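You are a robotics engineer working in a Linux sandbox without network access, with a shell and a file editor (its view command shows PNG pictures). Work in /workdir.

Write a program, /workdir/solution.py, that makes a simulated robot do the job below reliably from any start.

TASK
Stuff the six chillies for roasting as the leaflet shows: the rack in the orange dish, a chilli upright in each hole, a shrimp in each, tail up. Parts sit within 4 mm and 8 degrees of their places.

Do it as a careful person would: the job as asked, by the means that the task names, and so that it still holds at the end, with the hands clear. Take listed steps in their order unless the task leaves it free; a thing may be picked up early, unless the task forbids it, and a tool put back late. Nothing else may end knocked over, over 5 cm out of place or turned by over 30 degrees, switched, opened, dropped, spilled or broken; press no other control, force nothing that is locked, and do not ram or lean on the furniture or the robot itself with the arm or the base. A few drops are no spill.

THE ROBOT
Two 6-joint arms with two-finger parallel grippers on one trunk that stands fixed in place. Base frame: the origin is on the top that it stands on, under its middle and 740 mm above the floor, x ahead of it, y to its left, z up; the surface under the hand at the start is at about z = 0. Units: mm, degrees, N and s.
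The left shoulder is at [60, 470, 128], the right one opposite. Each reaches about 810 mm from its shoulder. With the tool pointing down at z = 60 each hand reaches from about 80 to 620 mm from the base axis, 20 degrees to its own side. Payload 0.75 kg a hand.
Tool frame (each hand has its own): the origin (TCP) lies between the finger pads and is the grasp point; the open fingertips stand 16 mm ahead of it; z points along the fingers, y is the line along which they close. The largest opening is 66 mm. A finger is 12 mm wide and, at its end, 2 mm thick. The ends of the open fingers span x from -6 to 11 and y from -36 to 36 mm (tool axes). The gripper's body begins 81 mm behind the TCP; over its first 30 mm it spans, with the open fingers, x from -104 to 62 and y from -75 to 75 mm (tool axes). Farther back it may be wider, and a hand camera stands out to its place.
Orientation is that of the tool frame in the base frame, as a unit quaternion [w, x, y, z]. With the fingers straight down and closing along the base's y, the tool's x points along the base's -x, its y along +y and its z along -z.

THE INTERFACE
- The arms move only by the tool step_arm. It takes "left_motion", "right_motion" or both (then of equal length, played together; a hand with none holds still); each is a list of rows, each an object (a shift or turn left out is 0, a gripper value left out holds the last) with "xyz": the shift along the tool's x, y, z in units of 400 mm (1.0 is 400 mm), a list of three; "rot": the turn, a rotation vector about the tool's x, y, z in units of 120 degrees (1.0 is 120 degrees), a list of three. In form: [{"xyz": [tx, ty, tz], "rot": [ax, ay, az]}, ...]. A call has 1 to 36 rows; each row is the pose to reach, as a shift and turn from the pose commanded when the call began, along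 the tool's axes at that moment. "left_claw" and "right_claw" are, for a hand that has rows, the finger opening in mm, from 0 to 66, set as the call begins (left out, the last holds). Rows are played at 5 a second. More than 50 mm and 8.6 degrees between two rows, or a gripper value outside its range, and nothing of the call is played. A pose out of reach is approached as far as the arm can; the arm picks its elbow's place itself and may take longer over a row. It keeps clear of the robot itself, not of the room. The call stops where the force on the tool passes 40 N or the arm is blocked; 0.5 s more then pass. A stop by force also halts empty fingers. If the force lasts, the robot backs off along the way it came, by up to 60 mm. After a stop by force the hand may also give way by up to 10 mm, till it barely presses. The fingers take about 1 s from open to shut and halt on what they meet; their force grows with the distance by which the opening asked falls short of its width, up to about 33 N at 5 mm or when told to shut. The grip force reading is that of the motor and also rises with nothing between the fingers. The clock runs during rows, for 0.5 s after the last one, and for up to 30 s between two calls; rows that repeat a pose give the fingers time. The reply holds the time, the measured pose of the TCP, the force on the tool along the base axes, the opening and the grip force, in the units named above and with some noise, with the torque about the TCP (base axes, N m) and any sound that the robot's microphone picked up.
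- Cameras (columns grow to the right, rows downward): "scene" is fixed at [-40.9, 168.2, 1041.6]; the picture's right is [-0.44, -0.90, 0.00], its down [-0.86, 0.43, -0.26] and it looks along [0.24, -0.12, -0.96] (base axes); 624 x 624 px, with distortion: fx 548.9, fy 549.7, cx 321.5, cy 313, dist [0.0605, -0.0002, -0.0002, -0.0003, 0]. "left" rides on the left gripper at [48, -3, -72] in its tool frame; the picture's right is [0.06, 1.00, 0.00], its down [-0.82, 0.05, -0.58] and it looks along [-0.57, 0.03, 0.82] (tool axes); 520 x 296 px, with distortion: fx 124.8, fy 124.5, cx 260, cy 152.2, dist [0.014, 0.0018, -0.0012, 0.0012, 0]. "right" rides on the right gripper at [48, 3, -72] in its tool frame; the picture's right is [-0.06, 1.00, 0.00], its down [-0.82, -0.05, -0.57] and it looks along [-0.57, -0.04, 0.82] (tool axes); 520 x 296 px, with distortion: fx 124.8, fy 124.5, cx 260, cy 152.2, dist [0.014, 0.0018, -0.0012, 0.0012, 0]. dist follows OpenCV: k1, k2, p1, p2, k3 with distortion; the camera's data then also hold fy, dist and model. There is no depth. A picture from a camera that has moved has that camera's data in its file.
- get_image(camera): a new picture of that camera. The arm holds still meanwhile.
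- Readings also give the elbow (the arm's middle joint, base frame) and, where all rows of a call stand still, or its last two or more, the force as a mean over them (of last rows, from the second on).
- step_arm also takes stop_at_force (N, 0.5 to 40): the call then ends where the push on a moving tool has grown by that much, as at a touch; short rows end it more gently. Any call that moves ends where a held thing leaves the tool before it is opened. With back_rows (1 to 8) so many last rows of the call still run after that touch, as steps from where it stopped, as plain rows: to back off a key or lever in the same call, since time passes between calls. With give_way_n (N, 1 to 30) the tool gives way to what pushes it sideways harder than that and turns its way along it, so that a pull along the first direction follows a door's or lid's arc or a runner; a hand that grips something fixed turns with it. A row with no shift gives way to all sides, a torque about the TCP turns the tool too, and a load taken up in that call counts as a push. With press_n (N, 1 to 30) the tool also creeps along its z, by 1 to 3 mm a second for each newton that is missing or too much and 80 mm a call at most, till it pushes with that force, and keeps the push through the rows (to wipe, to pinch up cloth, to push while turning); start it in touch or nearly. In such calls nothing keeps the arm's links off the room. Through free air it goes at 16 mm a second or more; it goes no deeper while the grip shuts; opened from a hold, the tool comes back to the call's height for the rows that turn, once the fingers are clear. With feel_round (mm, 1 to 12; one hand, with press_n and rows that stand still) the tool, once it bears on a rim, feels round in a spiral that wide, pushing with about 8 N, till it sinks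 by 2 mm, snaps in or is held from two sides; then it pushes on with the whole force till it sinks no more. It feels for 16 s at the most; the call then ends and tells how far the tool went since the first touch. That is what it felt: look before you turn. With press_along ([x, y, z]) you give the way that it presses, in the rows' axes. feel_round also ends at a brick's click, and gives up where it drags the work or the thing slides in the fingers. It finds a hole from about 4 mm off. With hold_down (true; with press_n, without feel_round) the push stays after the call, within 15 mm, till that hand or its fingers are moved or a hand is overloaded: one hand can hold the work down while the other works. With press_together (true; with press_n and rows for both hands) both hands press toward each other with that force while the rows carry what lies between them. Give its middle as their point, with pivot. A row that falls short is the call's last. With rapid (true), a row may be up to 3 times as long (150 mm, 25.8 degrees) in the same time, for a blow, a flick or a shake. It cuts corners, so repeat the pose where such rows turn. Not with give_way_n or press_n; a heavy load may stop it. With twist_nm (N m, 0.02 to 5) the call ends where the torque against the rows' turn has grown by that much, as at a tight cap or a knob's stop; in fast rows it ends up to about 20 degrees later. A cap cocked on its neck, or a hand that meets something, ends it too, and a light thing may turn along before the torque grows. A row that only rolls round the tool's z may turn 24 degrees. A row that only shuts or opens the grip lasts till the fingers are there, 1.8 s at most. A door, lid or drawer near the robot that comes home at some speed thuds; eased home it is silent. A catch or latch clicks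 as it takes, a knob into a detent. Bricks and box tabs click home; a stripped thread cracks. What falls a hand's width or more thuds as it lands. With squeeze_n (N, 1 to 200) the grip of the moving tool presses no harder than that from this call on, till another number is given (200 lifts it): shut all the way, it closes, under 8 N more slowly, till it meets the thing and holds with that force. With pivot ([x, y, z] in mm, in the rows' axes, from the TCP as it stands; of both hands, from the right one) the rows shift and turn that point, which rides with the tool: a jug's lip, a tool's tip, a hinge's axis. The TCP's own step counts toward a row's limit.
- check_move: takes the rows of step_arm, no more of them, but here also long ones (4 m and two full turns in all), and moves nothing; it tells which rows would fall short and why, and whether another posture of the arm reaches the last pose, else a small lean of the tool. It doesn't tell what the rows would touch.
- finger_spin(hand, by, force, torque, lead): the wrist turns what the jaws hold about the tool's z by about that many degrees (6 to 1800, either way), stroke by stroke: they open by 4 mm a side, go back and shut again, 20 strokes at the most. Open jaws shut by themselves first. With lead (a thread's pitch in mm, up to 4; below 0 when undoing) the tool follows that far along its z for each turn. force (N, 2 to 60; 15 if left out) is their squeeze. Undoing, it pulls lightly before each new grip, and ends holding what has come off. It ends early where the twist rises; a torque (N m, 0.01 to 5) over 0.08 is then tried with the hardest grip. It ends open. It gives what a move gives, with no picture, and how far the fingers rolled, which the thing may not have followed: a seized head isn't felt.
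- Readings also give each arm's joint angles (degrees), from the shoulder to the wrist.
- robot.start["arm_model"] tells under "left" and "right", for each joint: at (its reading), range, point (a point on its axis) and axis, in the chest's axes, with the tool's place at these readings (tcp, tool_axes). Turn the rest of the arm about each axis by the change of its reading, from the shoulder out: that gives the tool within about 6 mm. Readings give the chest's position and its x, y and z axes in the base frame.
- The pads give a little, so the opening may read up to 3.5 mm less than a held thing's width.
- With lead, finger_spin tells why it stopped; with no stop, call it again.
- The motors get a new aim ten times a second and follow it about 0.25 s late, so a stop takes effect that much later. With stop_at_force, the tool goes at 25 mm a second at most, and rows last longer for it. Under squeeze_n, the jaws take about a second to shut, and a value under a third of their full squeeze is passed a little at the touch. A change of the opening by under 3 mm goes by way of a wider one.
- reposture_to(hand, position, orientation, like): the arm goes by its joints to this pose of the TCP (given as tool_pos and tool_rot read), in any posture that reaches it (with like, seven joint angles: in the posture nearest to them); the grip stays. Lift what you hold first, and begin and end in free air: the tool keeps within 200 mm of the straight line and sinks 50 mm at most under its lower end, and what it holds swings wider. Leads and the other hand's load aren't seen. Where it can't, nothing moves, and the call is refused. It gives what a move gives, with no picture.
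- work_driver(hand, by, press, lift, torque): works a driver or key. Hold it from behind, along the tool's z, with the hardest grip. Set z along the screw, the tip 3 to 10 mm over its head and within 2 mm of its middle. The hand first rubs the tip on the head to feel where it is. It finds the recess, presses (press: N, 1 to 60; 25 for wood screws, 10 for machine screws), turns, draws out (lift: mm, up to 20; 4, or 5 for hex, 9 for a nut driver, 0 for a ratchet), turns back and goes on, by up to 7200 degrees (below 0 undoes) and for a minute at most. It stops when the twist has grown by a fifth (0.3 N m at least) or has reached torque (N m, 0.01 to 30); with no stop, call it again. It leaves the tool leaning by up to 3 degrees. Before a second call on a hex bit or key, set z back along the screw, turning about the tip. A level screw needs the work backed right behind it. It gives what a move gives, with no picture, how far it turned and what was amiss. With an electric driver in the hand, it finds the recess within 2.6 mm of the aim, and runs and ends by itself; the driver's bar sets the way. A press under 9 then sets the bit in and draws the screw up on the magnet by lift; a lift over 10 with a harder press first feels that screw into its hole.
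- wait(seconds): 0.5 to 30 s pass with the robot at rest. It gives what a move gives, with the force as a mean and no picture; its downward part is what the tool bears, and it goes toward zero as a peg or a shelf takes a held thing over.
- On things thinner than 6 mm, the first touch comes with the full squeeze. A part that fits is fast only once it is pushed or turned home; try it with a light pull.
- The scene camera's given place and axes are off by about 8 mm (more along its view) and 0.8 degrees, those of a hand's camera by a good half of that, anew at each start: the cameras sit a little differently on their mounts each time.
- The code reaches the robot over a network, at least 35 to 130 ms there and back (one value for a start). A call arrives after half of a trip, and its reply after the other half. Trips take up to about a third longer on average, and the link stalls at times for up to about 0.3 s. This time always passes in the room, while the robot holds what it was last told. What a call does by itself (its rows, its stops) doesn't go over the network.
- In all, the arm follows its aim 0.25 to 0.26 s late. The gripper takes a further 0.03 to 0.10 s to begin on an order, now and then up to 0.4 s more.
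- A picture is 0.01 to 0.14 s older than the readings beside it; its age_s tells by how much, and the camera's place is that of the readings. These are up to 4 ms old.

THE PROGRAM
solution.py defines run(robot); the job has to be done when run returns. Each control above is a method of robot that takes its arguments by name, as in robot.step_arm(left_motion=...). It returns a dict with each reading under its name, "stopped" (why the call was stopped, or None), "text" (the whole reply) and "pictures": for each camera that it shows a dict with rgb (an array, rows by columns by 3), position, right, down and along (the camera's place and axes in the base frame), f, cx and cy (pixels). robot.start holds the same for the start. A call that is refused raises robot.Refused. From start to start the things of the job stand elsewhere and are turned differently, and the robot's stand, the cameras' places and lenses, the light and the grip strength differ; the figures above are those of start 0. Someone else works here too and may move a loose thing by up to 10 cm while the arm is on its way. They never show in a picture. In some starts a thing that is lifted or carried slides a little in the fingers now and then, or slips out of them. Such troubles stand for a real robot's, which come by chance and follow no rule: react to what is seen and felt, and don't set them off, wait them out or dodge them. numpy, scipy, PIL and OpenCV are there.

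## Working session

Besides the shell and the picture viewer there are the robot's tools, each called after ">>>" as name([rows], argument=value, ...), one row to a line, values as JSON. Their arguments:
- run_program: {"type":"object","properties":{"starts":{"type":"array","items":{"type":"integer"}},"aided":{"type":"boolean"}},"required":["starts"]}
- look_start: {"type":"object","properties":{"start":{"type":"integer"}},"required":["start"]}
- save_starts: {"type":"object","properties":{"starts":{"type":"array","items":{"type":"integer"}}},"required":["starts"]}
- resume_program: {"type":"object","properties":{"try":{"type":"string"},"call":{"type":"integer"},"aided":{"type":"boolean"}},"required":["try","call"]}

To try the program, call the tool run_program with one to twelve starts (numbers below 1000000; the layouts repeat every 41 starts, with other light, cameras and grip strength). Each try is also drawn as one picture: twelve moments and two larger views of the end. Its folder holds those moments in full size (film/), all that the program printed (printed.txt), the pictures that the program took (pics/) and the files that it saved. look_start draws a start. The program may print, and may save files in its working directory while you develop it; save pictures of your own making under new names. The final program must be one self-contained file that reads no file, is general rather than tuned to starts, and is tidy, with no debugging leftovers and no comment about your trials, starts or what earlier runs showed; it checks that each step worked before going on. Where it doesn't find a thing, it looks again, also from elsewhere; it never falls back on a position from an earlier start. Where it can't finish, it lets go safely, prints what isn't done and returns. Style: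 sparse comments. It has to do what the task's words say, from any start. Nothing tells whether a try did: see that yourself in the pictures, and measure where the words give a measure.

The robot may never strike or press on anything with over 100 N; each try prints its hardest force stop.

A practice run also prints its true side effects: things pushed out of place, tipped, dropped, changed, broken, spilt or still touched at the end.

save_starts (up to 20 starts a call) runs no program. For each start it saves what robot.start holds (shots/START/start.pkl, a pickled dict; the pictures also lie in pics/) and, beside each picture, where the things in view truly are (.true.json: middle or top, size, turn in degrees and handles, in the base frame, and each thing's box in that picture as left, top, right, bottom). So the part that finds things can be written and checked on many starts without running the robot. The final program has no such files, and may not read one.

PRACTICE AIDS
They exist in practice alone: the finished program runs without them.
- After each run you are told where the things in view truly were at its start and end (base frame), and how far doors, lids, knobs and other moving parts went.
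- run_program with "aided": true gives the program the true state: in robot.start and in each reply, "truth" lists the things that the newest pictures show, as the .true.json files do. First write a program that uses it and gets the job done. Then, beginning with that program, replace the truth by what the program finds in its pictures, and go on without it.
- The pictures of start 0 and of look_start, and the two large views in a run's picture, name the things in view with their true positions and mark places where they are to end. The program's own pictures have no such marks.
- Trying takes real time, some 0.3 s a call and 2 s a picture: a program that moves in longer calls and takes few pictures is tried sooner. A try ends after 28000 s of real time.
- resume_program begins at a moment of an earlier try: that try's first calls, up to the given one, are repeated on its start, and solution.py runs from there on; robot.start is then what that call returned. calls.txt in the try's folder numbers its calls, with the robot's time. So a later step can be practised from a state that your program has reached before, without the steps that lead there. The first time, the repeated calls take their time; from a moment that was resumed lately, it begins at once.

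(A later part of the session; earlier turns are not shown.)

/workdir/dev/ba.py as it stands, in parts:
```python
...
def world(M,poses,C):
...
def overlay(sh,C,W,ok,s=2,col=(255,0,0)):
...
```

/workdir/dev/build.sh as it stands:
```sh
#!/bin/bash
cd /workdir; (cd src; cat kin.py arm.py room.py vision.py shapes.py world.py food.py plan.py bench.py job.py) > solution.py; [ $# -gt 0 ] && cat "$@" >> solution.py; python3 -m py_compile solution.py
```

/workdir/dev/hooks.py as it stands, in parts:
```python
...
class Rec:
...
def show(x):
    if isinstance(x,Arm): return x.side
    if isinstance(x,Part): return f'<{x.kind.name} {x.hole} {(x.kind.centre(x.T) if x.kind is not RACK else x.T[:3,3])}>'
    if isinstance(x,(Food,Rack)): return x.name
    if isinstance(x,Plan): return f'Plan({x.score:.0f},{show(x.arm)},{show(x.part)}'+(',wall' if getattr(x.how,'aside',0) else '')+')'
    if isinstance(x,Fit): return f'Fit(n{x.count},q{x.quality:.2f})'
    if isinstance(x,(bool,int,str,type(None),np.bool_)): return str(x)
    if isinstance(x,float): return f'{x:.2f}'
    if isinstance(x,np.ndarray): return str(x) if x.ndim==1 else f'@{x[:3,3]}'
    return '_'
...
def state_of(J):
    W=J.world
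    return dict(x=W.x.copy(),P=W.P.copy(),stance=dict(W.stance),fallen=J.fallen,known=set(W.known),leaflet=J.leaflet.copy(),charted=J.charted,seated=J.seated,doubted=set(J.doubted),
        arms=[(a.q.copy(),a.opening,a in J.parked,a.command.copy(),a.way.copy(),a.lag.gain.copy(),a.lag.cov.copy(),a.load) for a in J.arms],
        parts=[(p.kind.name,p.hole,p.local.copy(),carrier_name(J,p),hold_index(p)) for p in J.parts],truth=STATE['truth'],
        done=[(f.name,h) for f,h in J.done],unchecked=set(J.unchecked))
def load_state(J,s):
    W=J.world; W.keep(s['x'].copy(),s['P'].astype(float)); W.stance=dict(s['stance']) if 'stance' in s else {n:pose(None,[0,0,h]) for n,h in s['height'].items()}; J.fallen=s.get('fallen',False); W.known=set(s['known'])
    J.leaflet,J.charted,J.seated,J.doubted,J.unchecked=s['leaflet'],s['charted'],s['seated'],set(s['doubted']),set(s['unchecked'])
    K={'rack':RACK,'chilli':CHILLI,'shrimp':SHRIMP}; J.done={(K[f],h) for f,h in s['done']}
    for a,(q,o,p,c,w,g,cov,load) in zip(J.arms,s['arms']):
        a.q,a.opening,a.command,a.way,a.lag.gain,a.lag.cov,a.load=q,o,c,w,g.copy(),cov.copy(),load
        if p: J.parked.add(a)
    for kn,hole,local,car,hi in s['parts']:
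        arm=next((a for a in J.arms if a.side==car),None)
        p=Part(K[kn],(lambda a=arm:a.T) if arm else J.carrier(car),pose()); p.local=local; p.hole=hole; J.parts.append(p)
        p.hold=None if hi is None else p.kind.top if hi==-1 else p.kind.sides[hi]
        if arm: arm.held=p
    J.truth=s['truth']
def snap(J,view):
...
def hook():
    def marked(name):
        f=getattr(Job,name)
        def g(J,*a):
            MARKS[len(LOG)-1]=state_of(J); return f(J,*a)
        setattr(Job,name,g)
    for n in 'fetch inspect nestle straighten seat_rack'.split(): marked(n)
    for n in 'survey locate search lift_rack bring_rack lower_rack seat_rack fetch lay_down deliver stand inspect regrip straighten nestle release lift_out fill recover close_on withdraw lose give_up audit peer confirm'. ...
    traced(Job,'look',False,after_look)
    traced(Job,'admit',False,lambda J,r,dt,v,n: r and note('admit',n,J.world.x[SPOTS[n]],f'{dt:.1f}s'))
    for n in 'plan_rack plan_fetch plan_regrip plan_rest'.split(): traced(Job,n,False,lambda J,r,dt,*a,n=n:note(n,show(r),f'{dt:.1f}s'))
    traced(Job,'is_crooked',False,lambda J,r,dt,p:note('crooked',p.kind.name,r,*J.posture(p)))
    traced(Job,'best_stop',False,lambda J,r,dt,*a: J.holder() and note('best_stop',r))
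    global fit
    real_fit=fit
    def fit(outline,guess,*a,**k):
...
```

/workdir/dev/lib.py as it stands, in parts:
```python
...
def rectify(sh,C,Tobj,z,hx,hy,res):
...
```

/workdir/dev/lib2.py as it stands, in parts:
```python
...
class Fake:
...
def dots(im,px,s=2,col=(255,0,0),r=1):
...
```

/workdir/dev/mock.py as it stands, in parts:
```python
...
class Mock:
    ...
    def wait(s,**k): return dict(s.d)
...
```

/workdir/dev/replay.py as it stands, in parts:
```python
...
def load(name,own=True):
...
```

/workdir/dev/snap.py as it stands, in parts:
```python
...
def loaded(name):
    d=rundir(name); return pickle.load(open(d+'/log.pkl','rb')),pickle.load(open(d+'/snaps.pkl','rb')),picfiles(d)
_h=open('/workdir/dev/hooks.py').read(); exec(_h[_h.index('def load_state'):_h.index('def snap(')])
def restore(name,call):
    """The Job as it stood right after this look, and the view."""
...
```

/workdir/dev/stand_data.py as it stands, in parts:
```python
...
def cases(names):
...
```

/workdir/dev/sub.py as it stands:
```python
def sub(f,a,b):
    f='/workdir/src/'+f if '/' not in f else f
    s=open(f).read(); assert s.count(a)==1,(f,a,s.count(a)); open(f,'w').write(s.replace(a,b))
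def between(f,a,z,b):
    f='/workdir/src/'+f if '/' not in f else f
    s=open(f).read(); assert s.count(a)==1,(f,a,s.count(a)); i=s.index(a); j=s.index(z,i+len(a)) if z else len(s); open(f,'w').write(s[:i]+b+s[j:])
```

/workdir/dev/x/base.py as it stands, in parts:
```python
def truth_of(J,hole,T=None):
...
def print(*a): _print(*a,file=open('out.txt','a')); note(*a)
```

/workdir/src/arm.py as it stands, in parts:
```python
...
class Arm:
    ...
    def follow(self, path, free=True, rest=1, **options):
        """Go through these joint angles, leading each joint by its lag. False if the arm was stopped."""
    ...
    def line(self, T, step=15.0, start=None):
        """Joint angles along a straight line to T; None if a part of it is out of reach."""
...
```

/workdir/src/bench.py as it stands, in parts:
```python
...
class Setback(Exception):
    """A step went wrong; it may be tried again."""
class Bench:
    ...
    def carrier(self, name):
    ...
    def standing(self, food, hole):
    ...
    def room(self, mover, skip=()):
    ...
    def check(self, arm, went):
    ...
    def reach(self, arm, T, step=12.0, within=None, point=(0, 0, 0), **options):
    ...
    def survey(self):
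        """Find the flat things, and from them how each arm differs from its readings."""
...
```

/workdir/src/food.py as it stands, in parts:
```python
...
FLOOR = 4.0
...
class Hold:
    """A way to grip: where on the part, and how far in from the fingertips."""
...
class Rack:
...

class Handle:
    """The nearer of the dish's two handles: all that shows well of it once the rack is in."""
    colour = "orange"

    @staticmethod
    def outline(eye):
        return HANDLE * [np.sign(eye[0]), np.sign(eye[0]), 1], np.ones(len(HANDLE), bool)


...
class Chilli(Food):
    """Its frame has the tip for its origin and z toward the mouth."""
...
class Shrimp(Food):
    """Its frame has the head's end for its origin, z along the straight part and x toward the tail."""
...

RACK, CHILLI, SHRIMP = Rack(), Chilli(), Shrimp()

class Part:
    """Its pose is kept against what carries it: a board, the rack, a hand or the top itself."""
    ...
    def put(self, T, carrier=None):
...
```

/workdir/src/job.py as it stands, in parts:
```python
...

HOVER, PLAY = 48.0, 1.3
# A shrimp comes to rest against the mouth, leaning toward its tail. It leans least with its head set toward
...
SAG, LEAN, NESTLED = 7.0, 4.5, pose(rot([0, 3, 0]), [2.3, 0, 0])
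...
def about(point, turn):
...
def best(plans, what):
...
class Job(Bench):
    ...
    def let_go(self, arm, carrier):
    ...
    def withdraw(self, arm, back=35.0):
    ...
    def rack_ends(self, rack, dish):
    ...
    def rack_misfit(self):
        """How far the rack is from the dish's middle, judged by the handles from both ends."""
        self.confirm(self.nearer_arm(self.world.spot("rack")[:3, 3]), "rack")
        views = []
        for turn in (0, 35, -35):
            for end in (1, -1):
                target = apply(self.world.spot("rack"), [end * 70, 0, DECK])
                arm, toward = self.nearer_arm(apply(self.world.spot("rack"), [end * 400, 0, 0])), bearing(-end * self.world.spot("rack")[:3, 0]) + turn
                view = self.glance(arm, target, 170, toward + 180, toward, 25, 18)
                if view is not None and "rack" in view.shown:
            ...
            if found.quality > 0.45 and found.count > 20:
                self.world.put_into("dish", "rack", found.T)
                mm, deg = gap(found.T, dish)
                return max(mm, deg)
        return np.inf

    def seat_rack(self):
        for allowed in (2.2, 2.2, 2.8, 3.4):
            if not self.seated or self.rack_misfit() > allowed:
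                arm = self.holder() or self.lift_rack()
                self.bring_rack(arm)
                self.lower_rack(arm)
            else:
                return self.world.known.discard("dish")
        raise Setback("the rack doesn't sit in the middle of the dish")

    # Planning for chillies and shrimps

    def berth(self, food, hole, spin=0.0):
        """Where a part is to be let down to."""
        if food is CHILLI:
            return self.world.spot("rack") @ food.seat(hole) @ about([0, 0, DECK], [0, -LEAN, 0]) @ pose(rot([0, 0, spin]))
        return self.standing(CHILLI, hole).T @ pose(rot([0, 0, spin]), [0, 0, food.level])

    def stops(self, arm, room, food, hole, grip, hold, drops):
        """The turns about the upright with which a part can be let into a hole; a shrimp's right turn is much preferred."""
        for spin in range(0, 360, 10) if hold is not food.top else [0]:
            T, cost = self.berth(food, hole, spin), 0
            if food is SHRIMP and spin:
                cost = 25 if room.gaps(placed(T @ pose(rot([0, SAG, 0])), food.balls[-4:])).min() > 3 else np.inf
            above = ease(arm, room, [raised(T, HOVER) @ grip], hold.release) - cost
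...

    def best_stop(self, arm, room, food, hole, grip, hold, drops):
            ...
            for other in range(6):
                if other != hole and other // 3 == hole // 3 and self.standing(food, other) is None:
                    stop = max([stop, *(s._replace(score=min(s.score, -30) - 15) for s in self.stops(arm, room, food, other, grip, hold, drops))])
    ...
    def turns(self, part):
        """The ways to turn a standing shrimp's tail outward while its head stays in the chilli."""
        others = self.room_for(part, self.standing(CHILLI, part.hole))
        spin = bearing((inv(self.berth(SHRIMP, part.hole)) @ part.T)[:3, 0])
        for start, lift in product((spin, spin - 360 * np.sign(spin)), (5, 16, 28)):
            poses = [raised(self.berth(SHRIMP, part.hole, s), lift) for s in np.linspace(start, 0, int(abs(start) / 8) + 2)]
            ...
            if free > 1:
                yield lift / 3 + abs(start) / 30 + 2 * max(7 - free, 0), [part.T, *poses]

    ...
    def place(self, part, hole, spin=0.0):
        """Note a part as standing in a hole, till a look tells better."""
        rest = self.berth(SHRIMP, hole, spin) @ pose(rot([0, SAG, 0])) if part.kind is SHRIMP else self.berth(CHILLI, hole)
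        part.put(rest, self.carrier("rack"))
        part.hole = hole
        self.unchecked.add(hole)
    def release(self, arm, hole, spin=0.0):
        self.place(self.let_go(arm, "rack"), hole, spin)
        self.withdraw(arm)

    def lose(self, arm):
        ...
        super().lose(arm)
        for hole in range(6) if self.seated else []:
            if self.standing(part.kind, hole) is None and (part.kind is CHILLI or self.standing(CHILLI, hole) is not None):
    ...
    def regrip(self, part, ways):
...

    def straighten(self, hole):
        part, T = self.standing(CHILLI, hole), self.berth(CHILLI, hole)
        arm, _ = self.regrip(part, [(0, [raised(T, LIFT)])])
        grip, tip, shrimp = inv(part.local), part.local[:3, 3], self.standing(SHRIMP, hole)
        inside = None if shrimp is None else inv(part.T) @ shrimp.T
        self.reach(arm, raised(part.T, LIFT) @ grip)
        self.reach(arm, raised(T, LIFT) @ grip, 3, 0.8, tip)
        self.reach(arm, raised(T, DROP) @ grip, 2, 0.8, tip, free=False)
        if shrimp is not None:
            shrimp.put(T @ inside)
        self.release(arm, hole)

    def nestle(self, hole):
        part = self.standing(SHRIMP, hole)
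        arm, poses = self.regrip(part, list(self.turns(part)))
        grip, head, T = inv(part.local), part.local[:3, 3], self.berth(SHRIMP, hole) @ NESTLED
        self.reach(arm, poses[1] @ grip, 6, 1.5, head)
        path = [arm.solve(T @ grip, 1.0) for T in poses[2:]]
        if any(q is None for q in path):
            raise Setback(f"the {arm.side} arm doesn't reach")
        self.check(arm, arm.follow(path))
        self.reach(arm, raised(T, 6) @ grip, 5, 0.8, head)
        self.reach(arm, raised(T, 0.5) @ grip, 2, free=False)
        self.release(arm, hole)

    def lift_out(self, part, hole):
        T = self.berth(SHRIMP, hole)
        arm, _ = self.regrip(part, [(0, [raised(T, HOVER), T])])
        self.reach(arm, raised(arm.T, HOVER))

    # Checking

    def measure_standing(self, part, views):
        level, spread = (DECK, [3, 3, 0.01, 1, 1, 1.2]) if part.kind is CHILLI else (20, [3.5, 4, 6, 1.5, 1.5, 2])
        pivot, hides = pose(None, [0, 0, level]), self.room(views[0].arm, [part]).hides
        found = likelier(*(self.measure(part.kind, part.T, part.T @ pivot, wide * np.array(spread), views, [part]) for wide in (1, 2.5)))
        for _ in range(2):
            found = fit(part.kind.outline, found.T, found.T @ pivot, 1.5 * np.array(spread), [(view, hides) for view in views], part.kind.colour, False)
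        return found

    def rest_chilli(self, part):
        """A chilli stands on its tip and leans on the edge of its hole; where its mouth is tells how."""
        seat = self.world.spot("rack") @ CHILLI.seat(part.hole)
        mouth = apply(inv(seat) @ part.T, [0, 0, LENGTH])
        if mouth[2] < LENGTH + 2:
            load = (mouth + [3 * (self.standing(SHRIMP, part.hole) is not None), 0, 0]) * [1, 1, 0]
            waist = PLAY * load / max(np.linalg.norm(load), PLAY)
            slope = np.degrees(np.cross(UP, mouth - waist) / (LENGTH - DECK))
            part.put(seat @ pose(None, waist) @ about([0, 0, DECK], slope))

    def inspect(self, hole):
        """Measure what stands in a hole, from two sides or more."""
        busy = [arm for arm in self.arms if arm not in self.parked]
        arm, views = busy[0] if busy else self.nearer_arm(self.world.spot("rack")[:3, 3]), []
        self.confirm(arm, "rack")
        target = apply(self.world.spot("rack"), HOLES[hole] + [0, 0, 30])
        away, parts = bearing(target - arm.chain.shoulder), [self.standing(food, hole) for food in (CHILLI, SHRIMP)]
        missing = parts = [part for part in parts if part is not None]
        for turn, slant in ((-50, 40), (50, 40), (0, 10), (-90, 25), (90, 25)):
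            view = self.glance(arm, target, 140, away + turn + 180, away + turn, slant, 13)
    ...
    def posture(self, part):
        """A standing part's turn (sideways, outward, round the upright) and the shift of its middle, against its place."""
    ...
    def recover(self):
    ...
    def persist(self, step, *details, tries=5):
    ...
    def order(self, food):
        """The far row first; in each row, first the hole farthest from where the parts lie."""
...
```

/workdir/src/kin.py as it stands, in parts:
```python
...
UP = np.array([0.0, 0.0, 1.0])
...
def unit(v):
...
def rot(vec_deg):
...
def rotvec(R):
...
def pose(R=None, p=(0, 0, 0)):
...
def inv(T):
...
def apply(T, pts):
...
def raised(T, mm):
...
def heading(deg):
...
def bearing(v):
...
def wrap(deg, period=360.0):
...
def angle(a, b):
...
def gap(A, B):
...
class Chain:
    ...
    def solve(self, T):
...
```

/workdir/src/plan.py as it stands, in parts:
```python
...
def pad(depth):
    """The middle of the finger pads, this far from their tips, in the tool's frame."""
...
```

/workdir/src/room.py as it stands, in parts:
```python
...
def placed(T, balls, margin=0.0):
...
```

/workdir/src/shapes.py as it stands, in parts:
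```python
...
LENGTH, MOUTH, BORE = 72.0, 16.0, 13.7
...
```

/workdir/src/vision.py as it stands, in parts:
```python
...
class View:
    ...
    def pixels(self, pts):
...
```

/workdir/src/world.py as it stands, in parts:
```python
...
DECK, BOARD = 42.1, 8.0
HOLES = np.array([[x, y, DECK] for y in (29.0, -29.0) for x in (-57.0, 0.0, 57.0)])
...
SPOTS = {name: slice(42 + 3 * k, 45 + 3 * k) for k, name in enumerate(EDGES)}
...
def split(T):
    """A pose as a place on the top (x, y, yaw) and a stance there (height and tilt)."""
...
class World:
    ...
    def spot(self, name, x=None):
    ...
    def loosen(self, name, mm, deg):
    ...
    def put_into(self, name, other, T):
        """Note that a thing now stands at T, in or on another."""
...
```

```bash
cd /workdir; grep -nE "misfit|look" runs/025_start3/trace.txt | awk '{print}' | grep -E "misfit" | cut -c1-200; python3 - <<'E'
import pickle,numpy as np
for s in (3,7,9,52,1):
    L=pickle.load(open(f'/workdir/runs/025_start{s}/log.pkl','rb')); last=None;o=[]
    for i,e in enumerate(L):
        if e[0]=='get_image':
            r=[t for t in e[2]['truth'] if t['name']=='chilli rack']
            if r and r[0]['centre'][2]==39 and (r[0]['centre'],r[0]['yaw'])!=last: last=(r[0]['centre'],r[0]['yaw']); o.append(f"{i}:{last[0][0]:.0f},{last[0][1]:.0f},{last[1]:.0f}")
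    print(s,*o)
E
grep -E "misfit " runs/025_start*/trace.txt | cut -c1-200; grep -E " (nestle|straighten) " runs/025_start3/trace.txt | awk '{printf "%s:%s ",$1,$3}'; echo; grep -nE "fits|stands|inspect" runs/025_start9/trace.txt | sed -n 4,12p | cut -c1-260
```

```text
114:  93   169s  misfit 1.17 [ 0.1 -1.2  0.7] true [-1. -2.] n26,q0.50,1mm,1d
3 89:272,70,-104 175:273,70,-104 192:272,70,-104 208:273,70,-104 284:274,69,-104
7 77:302,-41,-89 237:301,-41,-89 276:301,-40,-90
9 83:211,-22,85 182:210,-24,86 202:210,-23,85
52 80:248,16,-94 166:247,17,-94 189:247,16,-94 227:247,17,-94 285:246,17,-94
1 81:212,68,-113 214:212,69,-113 292:211,70,-113
runs/025_start1/trace.txt:  85   161s  misfit 0.28 [-0.1  0.2  0.1] true [0. 0.] n26,q0.85,0mm,0d
runs/025_start3/trace.txt:  93   169s  misfit 1.17 [ 0.1 -1.2  0.7] true [-1. -2.] n26,q0.50,1mm,1d
runs/025_start47/trace.txt:  85   160s  misfit 1.17 [ 0.2 -1.2  0.1] true [ 1. -1.] n26,q0.81,1mm,0d
runs/025_start52/trace.txt:  83   150s  misfit 0.62 [ 0.6  0.1 -0.1] true [1. 0.] n26,q0.88,1mm,0d
runs/025_start7/trace.txt:  80   148s  misfit 1.13 [ 0.6  0.9 -0.1] true [0. 0.] n26,q0.69,1mm,0d
runs/025_start9/trace.txt:  86   147s  misfit 0.96 [0.3 0.9 0.3] true [0. 1.] n26,q0.81,1mm,0d
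136:nestle 157:straighten 177:straighten 194:straighten 210:nestle 229:straighten 248:straighten 265:straighten 286:nestle 
175: 132   227s   inspect 4
182: 138   242s  fits n89,q0.45,4mm,5d n83,q0.52,12mm,22d n85,q0.59,3mm,3d n85,q0.58,2mm,2d n82,q0.79,2mm,2d n80,q0.66,1mm,2d n82,q0.80,1mm,1d n81,q0.81,0mm,0d
183: 138   242s  stands chilli [180.9 -22.3  40. ] err [-0.1 -2.3  0. ] tilt 0.8/0 yaw 175/-163.0 posture [ 0.3  0.7 -0. ] [ 1.3 -0.1 -0. ]
184: 138   242s  stands shrimp [184.2  -0.1  59.7] err [  6.2   2.9 -13.3] tilt 8.5/13 yaw 84/84.0 posture [  1.7   9.3 -90.5] [-18.2 -22.4  -9.8]
193: 138   242s  inspect 4
199: 142   253s fits n83,q0.60,1mm,3d n82,q0.67,4mm,5d n82,q0.68,2mm,2d n82,q0.67,1mm,1d n81,q0.83,2mm,2d n79,q0.70,1mm,1d n81,q0.82,1mm,1d n82,q0.81,0mm,0d
200: 142   253s stands chilli [180.9 -22.3  40. ] err [-0.1 -2.3  0. ] tilt 0.7/0 yaw 175/-163.0 posture [ 0.2  0.7 -0. ] [ 1.3 -0.1 -0. ]
201: 142   253s stands shrimp [185.9  -0.4  59.7] err [  7.9   2.6 -13.3] tilt 8.4/13 yaw 83/84.0 posture [ -3.9   8.5 -91.9] [-19.9 -22.3  -9.8]
209: 142   253s  inspect 4
```

```bash
cd /workdir; cat > dev/rackwalk.py <<'E'
import pickle,numpy as np,sys,glob
for n in sys.argv[1:]:
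  for d in sorted(glob.glob(f'/workdir/runs/{n}*')):
    L=pickle.load(open(d+'/log.pkl','rb')); last=None;o=[];dish=None
    for i,e in enumerate(L):
        if e[0]=='get_image' and 'truth' in e[2]:
            r=[t for t in e[2]['truth'] if t['name']=='chilli rack']; dish=next((t for t in e[2]['truth'] if t['name']=='roasting dish'),dish)
            if r and dish and r[0]['centre'][2]==39:
                now=(r[0]['centre'][0]-dish['centre'][0],r[0]['centre'][1]-dish['centre'][1],(r[0]['yaw']-dish['yaw']+90)%180-90)
                if now!=last: last=now; o.append(f"{i}:{now[0]:.0f},{now[1]:.0f},{now[2]:.0f}")
    print(d.split('/')[-1],len(L),*o)
E
python3 dev/rackwalk.py 021 024 025 | cut -c1-330
```

```text
021_start17 878 74:2,-2,0 223:2,-1,0 245:2,-2,0 479:3,-1,0 520:3,-2,0 543:4,-2,0 615:3,-1,0 643:4,-2,0 659:3,-2,0 757:2,-2,0
021_start2 587 78:0,0,0 102:1,0,0 128:1,1,0 213:1,2,0 448:2,2,0
021_start3 63
021_start47 400 98:-1,-3,0
021_start49 237 80:0,0,0 104:0,1,0 155:1,2,0
021_start5 752 78:0,-1,0 151:0,-2,0 173:0,-1,-1 203:-1,-1,-1 230:-1,-2,0 283:0,-2,0 333:-1,-2,-1 483:-1,-3,-1 501:0,-2,0 552:0,-2,-1 645:0,-1,-1
021_start51 781 71:0,0,0 389:1,-1,0 405:2,-2,-1 429:1,-3,-1 550:0,-3,0 651:0,-2,0 698:1,-2,0 745:-1,-1,-1
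021_start52 278
024_start2 339 91:0,-2,-1 233:0,-2,0 259:1,-2,0 261:1,-3,0 281:1,-2,0 299:2,-3,0
024_start3 318 89:1,-2,0 148:1,-1,0 244:1,-2,0 281:2,-2,0 309:2,-3,0
024_start47 318 83:0,-2,0 268:0,-3,0 284:1,-3,0 309:1,-2,0
024_start52 298 74:0,1,1 138:0,2,1 287:2,1,2 289:3,0,2 295:2,0,2
024_start7 301 72:1,1,0 267:2,1,0
024_start9 319 82:0,0,0 185:0,-1,0 240:0,0,0 264:0,-1,0 283:0,0,1 308:1,1,1 310:1,-1,1
025_start1 318 81:0,0,0 214:0,1,0 292:-1,2,0
025_start3 314 89:-1,-2,1 175:0,-2,1 192:-1,-2,1 208:0,-2,1 284:1,-3,1
025_start47 111 81:1,-1,0
025_start52 315 80:1,0,0 166:0,1,0 189:0,0,0 227:0,1,0 285:-1,1,0
025_start7 304 77:0,0,0 237:-1,0,0 276:-1,1,-1
025_start9 234 83:0,1,0 182:-1,-1,1 202:-1,0,0
```

```bash
cd /workdir; export OMP_NUM_THREADS=1; cat > /tmp/o7.py <<'E'
import sys; sys.path.insert(0,'/workdir/dev')
exec(open('/workdir/dev/stand_data.py').read())
ims=[]
for i,(name,calls,J,views,hole,tc,ts) in enumerate(cases(['025_9'])):
    if i!=1: continue
    s=J.standing(SHRIMP,hole); print(J.posture(s),ts)
    r=J.measure_standing(s,views)
    for v in views:
        S=3; im=overlay(v,SHRIMP,r.T,S,(0,160,0)); 
        for e in (1,-1): dots(im,v.pixels(apply(J.world.spot('rack'),[[92*e,y,z] for y,z in [(-22,42),(-22,56),(-22,70),(0,70),(22,70),(22,56),(22,42)]])),S,(255,0,255),2)
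        ims.append(im[:700,330:1230])
cv2.imwrite('/tmp/p.png',np.hstack(ims))
E
python3 /tmp/o7.py
```

```text
(array([  5.5 ,   5.5 , -89.88]), array([-17.93, -21.26,  -2.43])) {'tilt': 13, 'spin': -91.0, 'out': np.float64(-12.469615850766882), 'sd': np.float64(-16.051559753070446), 'z': np.float64(73.0)}
```

View /tmp/p.png

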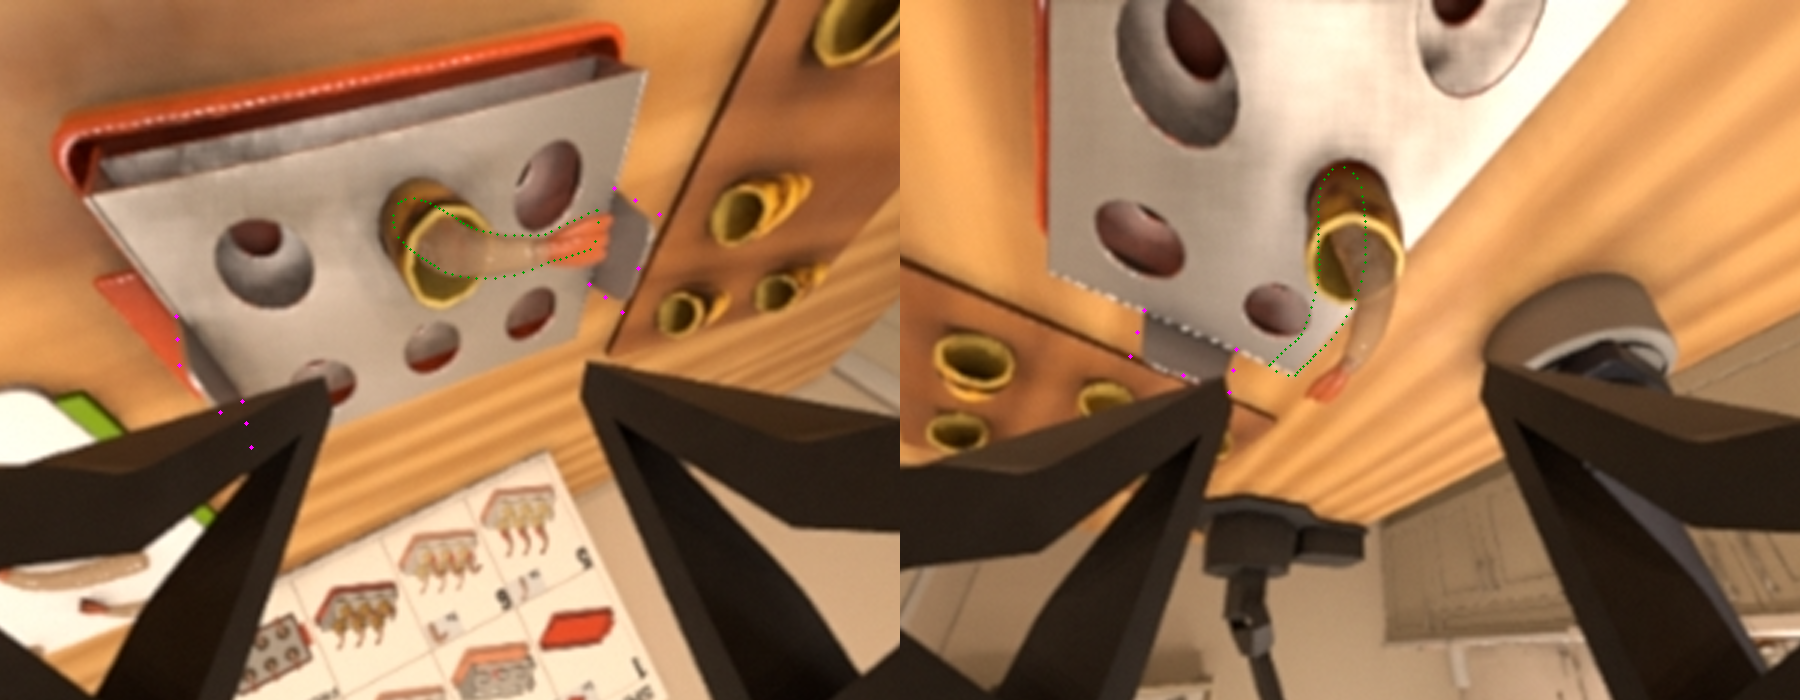

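```bash
cd /workdir; export OMP_NUM_THREADS=1; cat > /tmp/o8.py <<'E'
import sys; sys.path.insert(0,'/workdir/dev')
exec(open('/workdir/dev/snap.py').read())
ims=[]
for name in ('025_9','025_3','025_52'):
    L,S,F=loaded(name); best=[]
    for k,s in S.items():
        if not s['seated'] or 'rack' not in s['view'][3]: continue
        J=Job(Fake(L[0][2])); load_state(J,s); R=J.world.spot('rack'); C=s['view'][2]
        for e in (1,-1):
            P=apply(R,[92*e,0,56]); d=C[:3,3]-P; c=apply(inv(C),P)
            if c[2]>0 and abs(c[1]/c[2]+0.3)<0.5 and abs(c[0]/c[2])<1.2: best.append((abs(unit(d)@R[:3,0])/np.linalg.norm(d),k,e))
    for _,k,e in sorted(best,reverse=True)[:40:10]:
        J,v=restore(name,k); T=J.world.spot('rack')@pose(np.array([[0,0,1],[1,0,0],[0,1,0.]]),[92*e,0,55])
        im=rectify(v,T,0,35,25,0.2)
        for y in (-20,20): cv2.line(im,(175+5*y,0),(175+5*y,250),(255,0,255),1)
        for z in (42,70): cv2.line(im,(0,125-5*(z-55)),(350,125-5*(z-55)),(255,0,255),1)
        ims.append(im)
cv2.imwrite('/tmp/p.png',np.vstack([np.hstack(ims[k:k+4]) for k in (0,4,8)]))
E
python3 /tmp/o8.py
```

```text
(no output)
```

View /tmp/p.png

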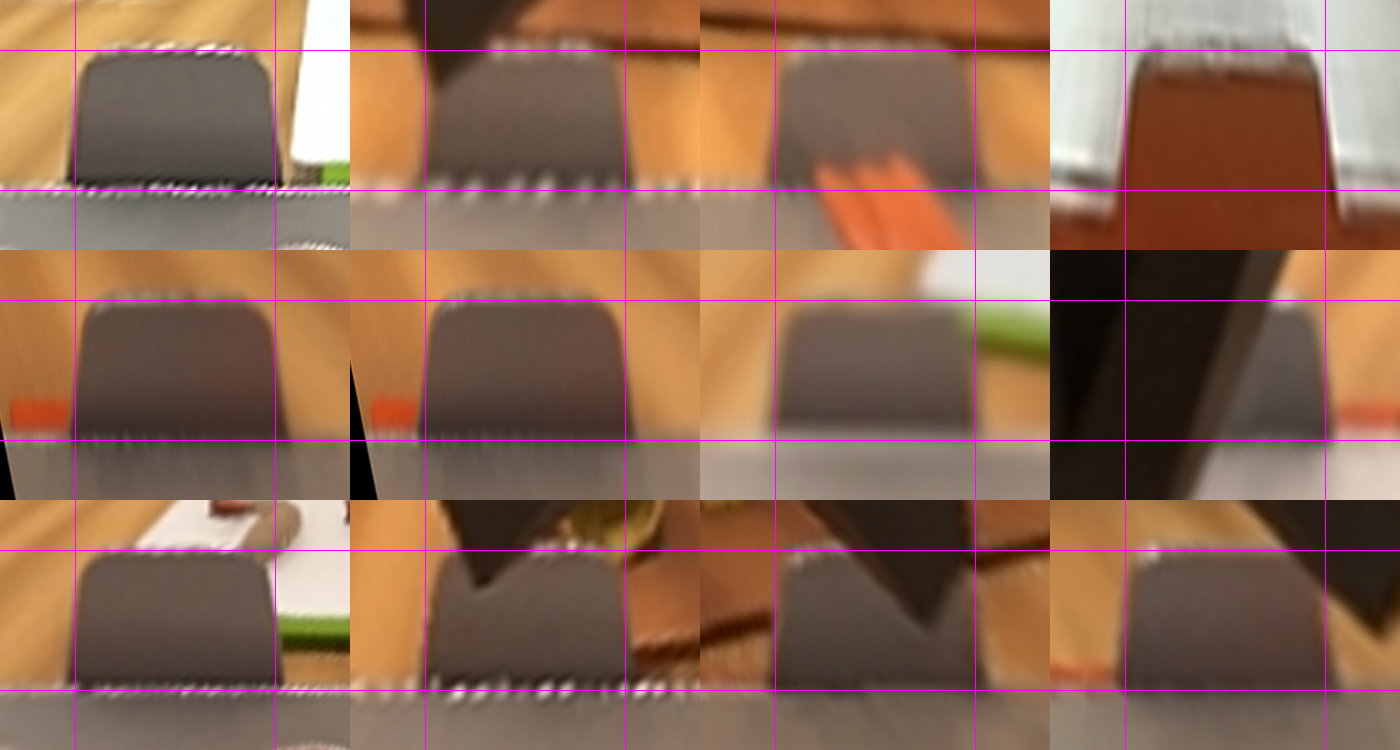

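```bash
cd /workdir; export OMP_NUM_THREADS=1; python3 - <<'E'
exec(open('/workdir/dev/sub.py').read())
f='/workdir/src/job.py'
between(f,'    def measure_standing(self','    def inspect(self','''    def measure_standing(self, part, views):
        level, spread = (WAIST, [3, 3, 0.01, 1, 1, 1.2]) if part.kind is CHILLI else (20, [3.5, 4, 6, 1.5, 1.5, 2])
        pivot, hides = pose(None, [0, 0, level]), self.room(views[0].arm, [part]).hides
        guesses, fits = [(part.T, 1), (part.T, 2.5)], []
        if part.kind is SHRIMP:
            upright = raised(self.berth(SHRIMP, part.hole, self.spin(part)), 2.5)
            guesses += [(upright @ pose(rot(11 * heading(way))), 1.3) for way in range(0, 360, 45)]
        for T, wide in guesses:
            for search, scale in ((True, wide), (False, 1.5), (False, 1.5)):
                found = fit(part.kind.outline, T, T @ pivot, scale * np.array(spread), [(view, hides) for view in views], part.kind.colour, search)
                T = found.T
            fits.append(found)
            if found.quality > 0.78:
                break
        return max(fits, key=lambda found: found.quality)

    def rest_chilli(self, part):
        """A seated chilli rocks about its waist, which a shrimp pushes outward a little; its mouth tells how far."""
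        seat = self.world.spot("rack") @ CHILLI.seat(part.hole) @ pose(None, [self.standing(SHRIMP, part.hole) is not None, 0, 0])
        mouth = apply(inv(seat) @ part.T, [0, 0, LENGTH])
        if mouth[2] < LENGTH + 2:
            part.put(seat @ about([0, 0, WAIST], np.degrees(np.cross(UP, mouth) / (LENGTH - WAIST))))

    def spin(self, part):
        return bearing((inv(self.berth(SHRIMP, part.hole)) @ part.T)[:3, 0])

''')
sub(f,'''        spin = bearing((inv(self.berth(SHRIMP, part.hole)) @ part.T)[:3, 0])
        for start''','''        spin = self.spin(part)
        for start''')
sub(f,'HOVER, PLAY = 48.0, 1.3','HOVER, WAIST = 48.0, 28.0')
sub(f,'about([0, 0, DECK], [0, -LEAN, 0])','about([0, 0, WAIST], [0, -LEAN, 0])')
E
cat > /tmp/o9.py <<'E'
import sys; sys.path.insert(0,'/workdir/dev')
exec(open('/workdir/dev/stand_data.py').read())
R=[];Q=[]
for name,calls,J,views,hole,tc,ts in cases(['024_52','024_3','024_2','024_47','024_7','024_9','025_3','025_7','025_9','025_52','025_1']):
    s,c=J.standing(SHRIMP,hole),J.standing(CHILLI,hole)
    if ts and s:
        t0=time.time(); r=J.measure_standing(s,views); dt=time.time()-t0; s.put(r.T)
        (a,b,_),sh=J.posture(s); L=inv(SHRIMP.seat(hole))@s.local
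        R.append([ts['tilt'],angle(L[:3,2],UP)-ts['tilt'],wrap(bearing(L[:3,0])-ts['spin']),sh[0]-ts['out'],sh[1]-ts['sd'],sh[2]+69.5-ts['z'],r.quality,dt])
        if abs(R[-1][1])>3 or max(map(abs,R[-1][3:6]))>2.2 or r.quality<0.72: print(name,calls,np.array(R[-1]),ts['spin'])
    if tc and c:
        r=J.measure_standing(c,views); c.put(r.T); J.rest_chilli(c); a=J.posture(c)[0]
        Q.append([tc['tilt'],np.hypot(*a[:2])-tc['tilt'],r.quality,s is not None,a[1]])
R=np.array(R);Q=np.array(Q); print(len(R),'tilt spin out sd z q dt',R[:,1:].mean(0),R[:,1:].std(0))
print('chilli',Q[:,1:3].mean(0),Q[:,1:3].std(0),Q[:,2].min(),'inward',Q[Q[:,4]<-2,1].mean(),'outward',Q[Q[:,4]>2,1].mean(),'empty',Q[Q[:,3]==0,1].round(1))
E
python3 /tmp/o9.py
```

```text
024_3 [148, 150] [14.   -5.33  1.48 -1.08  1.06 -0.81  0.81  0.08] -4.0
024_3 [221, 223] [12.   -1.22 -0.69 -0.22 -0.57  0.83  0.68  0.56] 0.0
025_7 [276, 278] [16.   -1.22 -3.41  0.85 -2.24  1.36  0.8   0.07] 2.0
025_7 [301, 303] [10.    3.96 -0.91 -0.09 -0.92  0.12  0.85  0.07] -1.0
109 tilt spin out sd z q dt [ 0.05 -0.07 -0.   -0.11 -0.12  0.84  0.12] [1.11 0.85 0.53 0.7  0.4  0.05 0.12]
chilli [0.39 0.84] [0.95 0.08] 0.6453045882479861 inward 0.7829884570920119 outward -0.1563266497342517 empty [ 0.4  0.7  2.  -1.7  1.4  1.8 -1.8  1.7 -0.4  0.4 -0.3]
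```

```bash
cd /workdir; export OMP_NUM_THREADS=1; python3 - <<'E'
exec(open('/workdir/dev/sub.py').read())
f='/workdir/src/job.py'
between(f,'HOVER, WAIST = 48.0, 28.0','Plan = ','''HOVER, WAIST = 48.0, 28.0
# A shrimp's tail topples it outward unless its chilli leans a little the other way.
LEAN = 5.0
PUSH, HEAD, DROP = 9.0, 1.0, 0.3
''')
between(f,'    def berth(self','    def stops(','''    def berth(self, food, hole, spin=0.0):
        """Where a part is to be let down to."""
        if food is CHILLI:
            return self.world.spot("rack") @ food.seat(hole) @ about([0, 0, WAIST], [0, -LEAN, 0]) @ pose(rot([0, 0, spin]))
        return self.standing(CHILLI, hole).T @ pose(rot([0, 0, spin]), [0, 0, food.level])

    def nest(self, hole):
        """Where a shrimp's back tips its chilli inward, and where it is then stood."""
        T = self.berth(CHILLI, hole) @ pose(None, [HEAD, 0, SHRIMP.level])
        return raised(T @ pose(rot([0, -PUSH, 0])), 5), T

''')
sub(f,'''placed(T @ pose(rot([0, SAG, 0])), food.balls[-4:])''','''placed(T @ pose(rot([0, 10, 0])), food.balls[-4:])''')
sub(f,'''        rest = self.berth(SHRIMP, hole, spin) @ pose(rot([0, SAG, 0])) if part.kind is SHRIMP else self.berth(CHILLI, hole)
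        part.put(rest, self.carrier("rack"))
''','''        part.put(self.berth(part.kind, hole, spin * (part.kind is SHRIMP)), self.carrier("rack"))
''')
sub(f,'''[part.T, *poses]''','''[part.T, *poses, *self.nest(part.hole)]''')
sub(f,'''        self.place(self.let_go(arm, "rack"), hole, spin)
''','''        self.place(self.let_go(arm, "rack"), hole, spin)
        self.world.loosen("rack", 0.6, 0.3)
''')
sub(f,'''        for hole in range(6) if self.seated else []:''','''        for hole in range(6) if isinstance(part.kind, Food) else []:''')
between(f,'    def straighten(self, hole):','    def lift_out(self','''    def straighten(self, hole):
        part, T = self.standing(CHILLI, hole), self.berth(CHILLI, hole)
        arm, _ = self.regrip(part, [(0, [raised(T, 4)])])
        grip, tip, shrimp = inv(part.local), part.local[:3, 3], self.standing(SHRIMP, hole)
        inside = None if shrimp is None else inv(part.T) @ shrimp.T
        self.reach(arm, raised(part.T, 4) @ grip)
        self.reach(arm, raised(T, 4) @ grip, 3, 0.8, tip)
        self.reach(arm, raised(T, 0.3) @ grip, 2, 0.8, tip, free=False)
        if shrimp is not None:
            shrimp.put(T @ inside)
        self.release(arm, hole)

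    def nestle(self, hole):
        """Turn a shrimp's tail outward, tip its chilli inward with it, and stand it on its head."""
        part = self.standing(SHRIMP, hole)
        arm, (_, lifted, *turning, _, _) = self.regrip(part, list(self.turns(part)))
        grip, head, back = inv(part.local), part.local[:3, 3], apply(part.local, [0, 0, 33])
        self.reach(arm, lifted @ grip, 6, 1.5, head)
        path = [arm.solve(T @ grip, 1.0) for T in turning]
        if any(q is None for q in path):
            raise Setback(f"the {arm.side} arm doesn't reach")
        self.check(arm, arm.follow(path))
        tipping, T = self.nest(hole)
        self.reach(arm, raised(T, 5) @ grip, 5, 1.2, head)
        self.reach(arm, tipping @ grip, 2, 0.8, back, free=False)
        self.place(self.standing(CHILLI, hole), hole)
        self.reach(arm, raised(T, 4) @ grip, 3, 0.8, head)
        self.reach(arm, raised(T, DROP) @ grip, 2, free=False)
        self.release(arm, hole)

''')
sub(f,'''                self.world.put_into("dish", "rack", found.T)
                mm, deg = gap(found.T, dish)
                return max(mm, deg)
        return np.inf
''','''                self.world.put_into("dish", "rack", found.T)
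                self.world.known.discard("dish")
                return np.linalg.norm(apply(found.T, HOLES) - apply(dish, HOLES), axis=1).max()
        return np.inf

    def nudge_rack(self):
        """Slide the rack to the dish's middle by the tab at the end that is farther off."""
        goal = self.rack_ends(self.world.spot("rack"), raised(self.world.spot("dish"), FLOOR))
        end = max((pose(None, [x, 0, 0]) for x in (92, -92)), key=lambda end: gap(self.world.spot("rack") @ end, goal @ end)[0])
        tab = Part(TAB, self.carrier("rack"), self.world.spot("rack") @ end)
        arm, _ = self.regrip(tab, [(0, [])])
        self.parts.append(tab)
        self.unchecked.update(part.hole for part in self.parts if part.hole is not None)
        goal = self.rack_ends(goal, raised(self.world.spot("dish"), FLOOR))
        self.reach(arm, goal @ end @ inv(tab.local), 1.5, 0.6, pad(TAB.top.depth), free=False)
        self.parts.remove(self.let_go(arm, "rack"))
        self.world.put_into("rack", "rack", goal)
        self.world.loosen("rack", 1.5, 1.0)
        self.withdraw(arm)
''')
sub(f,'''                return self.world.known.discard("dish")
''','''                return
''')
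sub('food.py','''class Handle:''','''class Tab:
    """An end of the rack, by which it can be slid with the chillies in it."""
    name, mass, balls = "rack", 0.0, np.array([[0.0, 0, 60, 1]])
    top = Hold(pose(None, [0, 0, 58]), 5, 54, (34, 46), 52, 15, (0,), range(-30, 31, 10))


class Handle:''')
sub('food.py','RACK, CHILLI, SHRIMP = Rack(), Chilli(), Shrimp()','RACK, TAB, CHILLI, SHRIMP = Rack(), Tab(), Chilli(), Shrimp()')
sub(f,'if other != hole and other // 3 == hole // 3 and self.standing(food, other) is None:','if other != hole and other // 3 == hole // 3 and self.standing(food, other) is None and self.standing(CHILLI, other):')
h='/workdir/dev/hooks.py'
sub(h,"K={'rack':RACK,","K={'tab':TAB,'rack':RACK,")
sub(h,"parts=[(p.kind.name,p.hole","parts=[('tab' if p.kind is TAB else p.kind.name,p.hole")
sub(h,"if x.kind is not RACK else","if isinstance(x.kind,Food) else")
sub(h,"regrip straighten nestle","regrip straighten nudge_rack nestle")
E
cat > dev/x/e3.py <<'E'

def est(J,hole):
    c,s=J.standing(CHILLI,hole),J.standing(SHRIMP,hole)
    o=f"C{J.posture(c)[0][:2]}"
    if s: R=inv(c.T)@s.T; o+=f" S{J.posture(s)[0]} c{J.posture(s)[1]} r{rotvec(R[:3,:3])[1]:.1f} h{R[:3,3]-[0,0,33.5]}"
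    return o
def rk():
    T=STATE['truth']; r,d=[next((t for t in T if t['name']==n),None) for n in('chilli rack','roasting dish')]
    return f"R{r['centre'][0]-d['centre'][0]:.0f},{r['centre'][1]-d['centre'][1]:.0f},{(r['yaw']-d['yaw']+90)%180-90:.0f}" if r and d else 'R?'
def report(J,hole,label):
    J.inspect(hole); print(f"{label:16s}{rk()}{truth_of(J,hole)} || {est(J,hole)}")
LISTS=[[('n',5,9,1,.3),('n',5,9,1,.3),('s',-2),('n',5,11,1,-.7),('s',-2),('n',5,9,0,.3),('n',5,0,2,.3),('s',-2),('n',5,11,1,.3)],
       [('n',5,11,1,.3),('n',5,0,1,.3),('s',-2),('n',5,9,1,-.7),('s',-2),('n',5,9,0,.3),('n',5,9,2,.3),('s',-2),('n',4,9,1,.3)]]
LIMIT=560
def real_run(robot):
    global LEAN,PUSH,DROP,HEAD
    J=Job(robot); J.survey()
    for food in (CHILLI,SHRIMP): J.persist(J.search,food)
    if not J.persist(J.seat_rack): return
    k=int(J.world.x[SPOTS['shrimp board']][0])
    hole=J.order(SHRIMP)[(1,2,4,5)[k%4]]
    J.is_crooked=lambda p: p.kind is CHILLI and J.posture(p)[1][2]>3
    J.persist(J.fill,CHILLI,hole); print('hole',hole,'empty',truth_of(J,hole),'||',est(J,hole))
    J.persist(J.fill,SHRIMP,hole); print('dropped',truth_of(J,hole),'||',est(J,hole))
    for v in LISTS[int(J.world.x[SPOTS['shrimp board']][1])%2]:
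        try:
            if v[0]=='n': LEAN,PUSH,HEAD,DROP=v[1:]; J.nestle(hole)
            else: LEAN=v[1]; J.straighten(hole)
            report(J,hole,str(v).replace(' ','')[1:-1])
        except Setback as e: print('setback',e); J.recover(); J.inspect(hole)
    J.robot.wait(seconds=30); J.robot.wait(seconds=30); report(J,hole,'wait')
    for k in range(4):
        m=J.rack_misfit(); print('misfit',round(m,1),J.world.x[SPOTS['rack']]-J.world.x[SPOTS['dish']],rk())
        if k==0: J.world.x[SPOTS['dish']]+=[2.5,1.5,1.0]
        if k<3: J.nudge_rack(); report(J,hole,'nudged')
E
dev/build.sh dev/hooks.py dev/x/base.py dev/x/e3.py && echo ok
```

```text
ok
```

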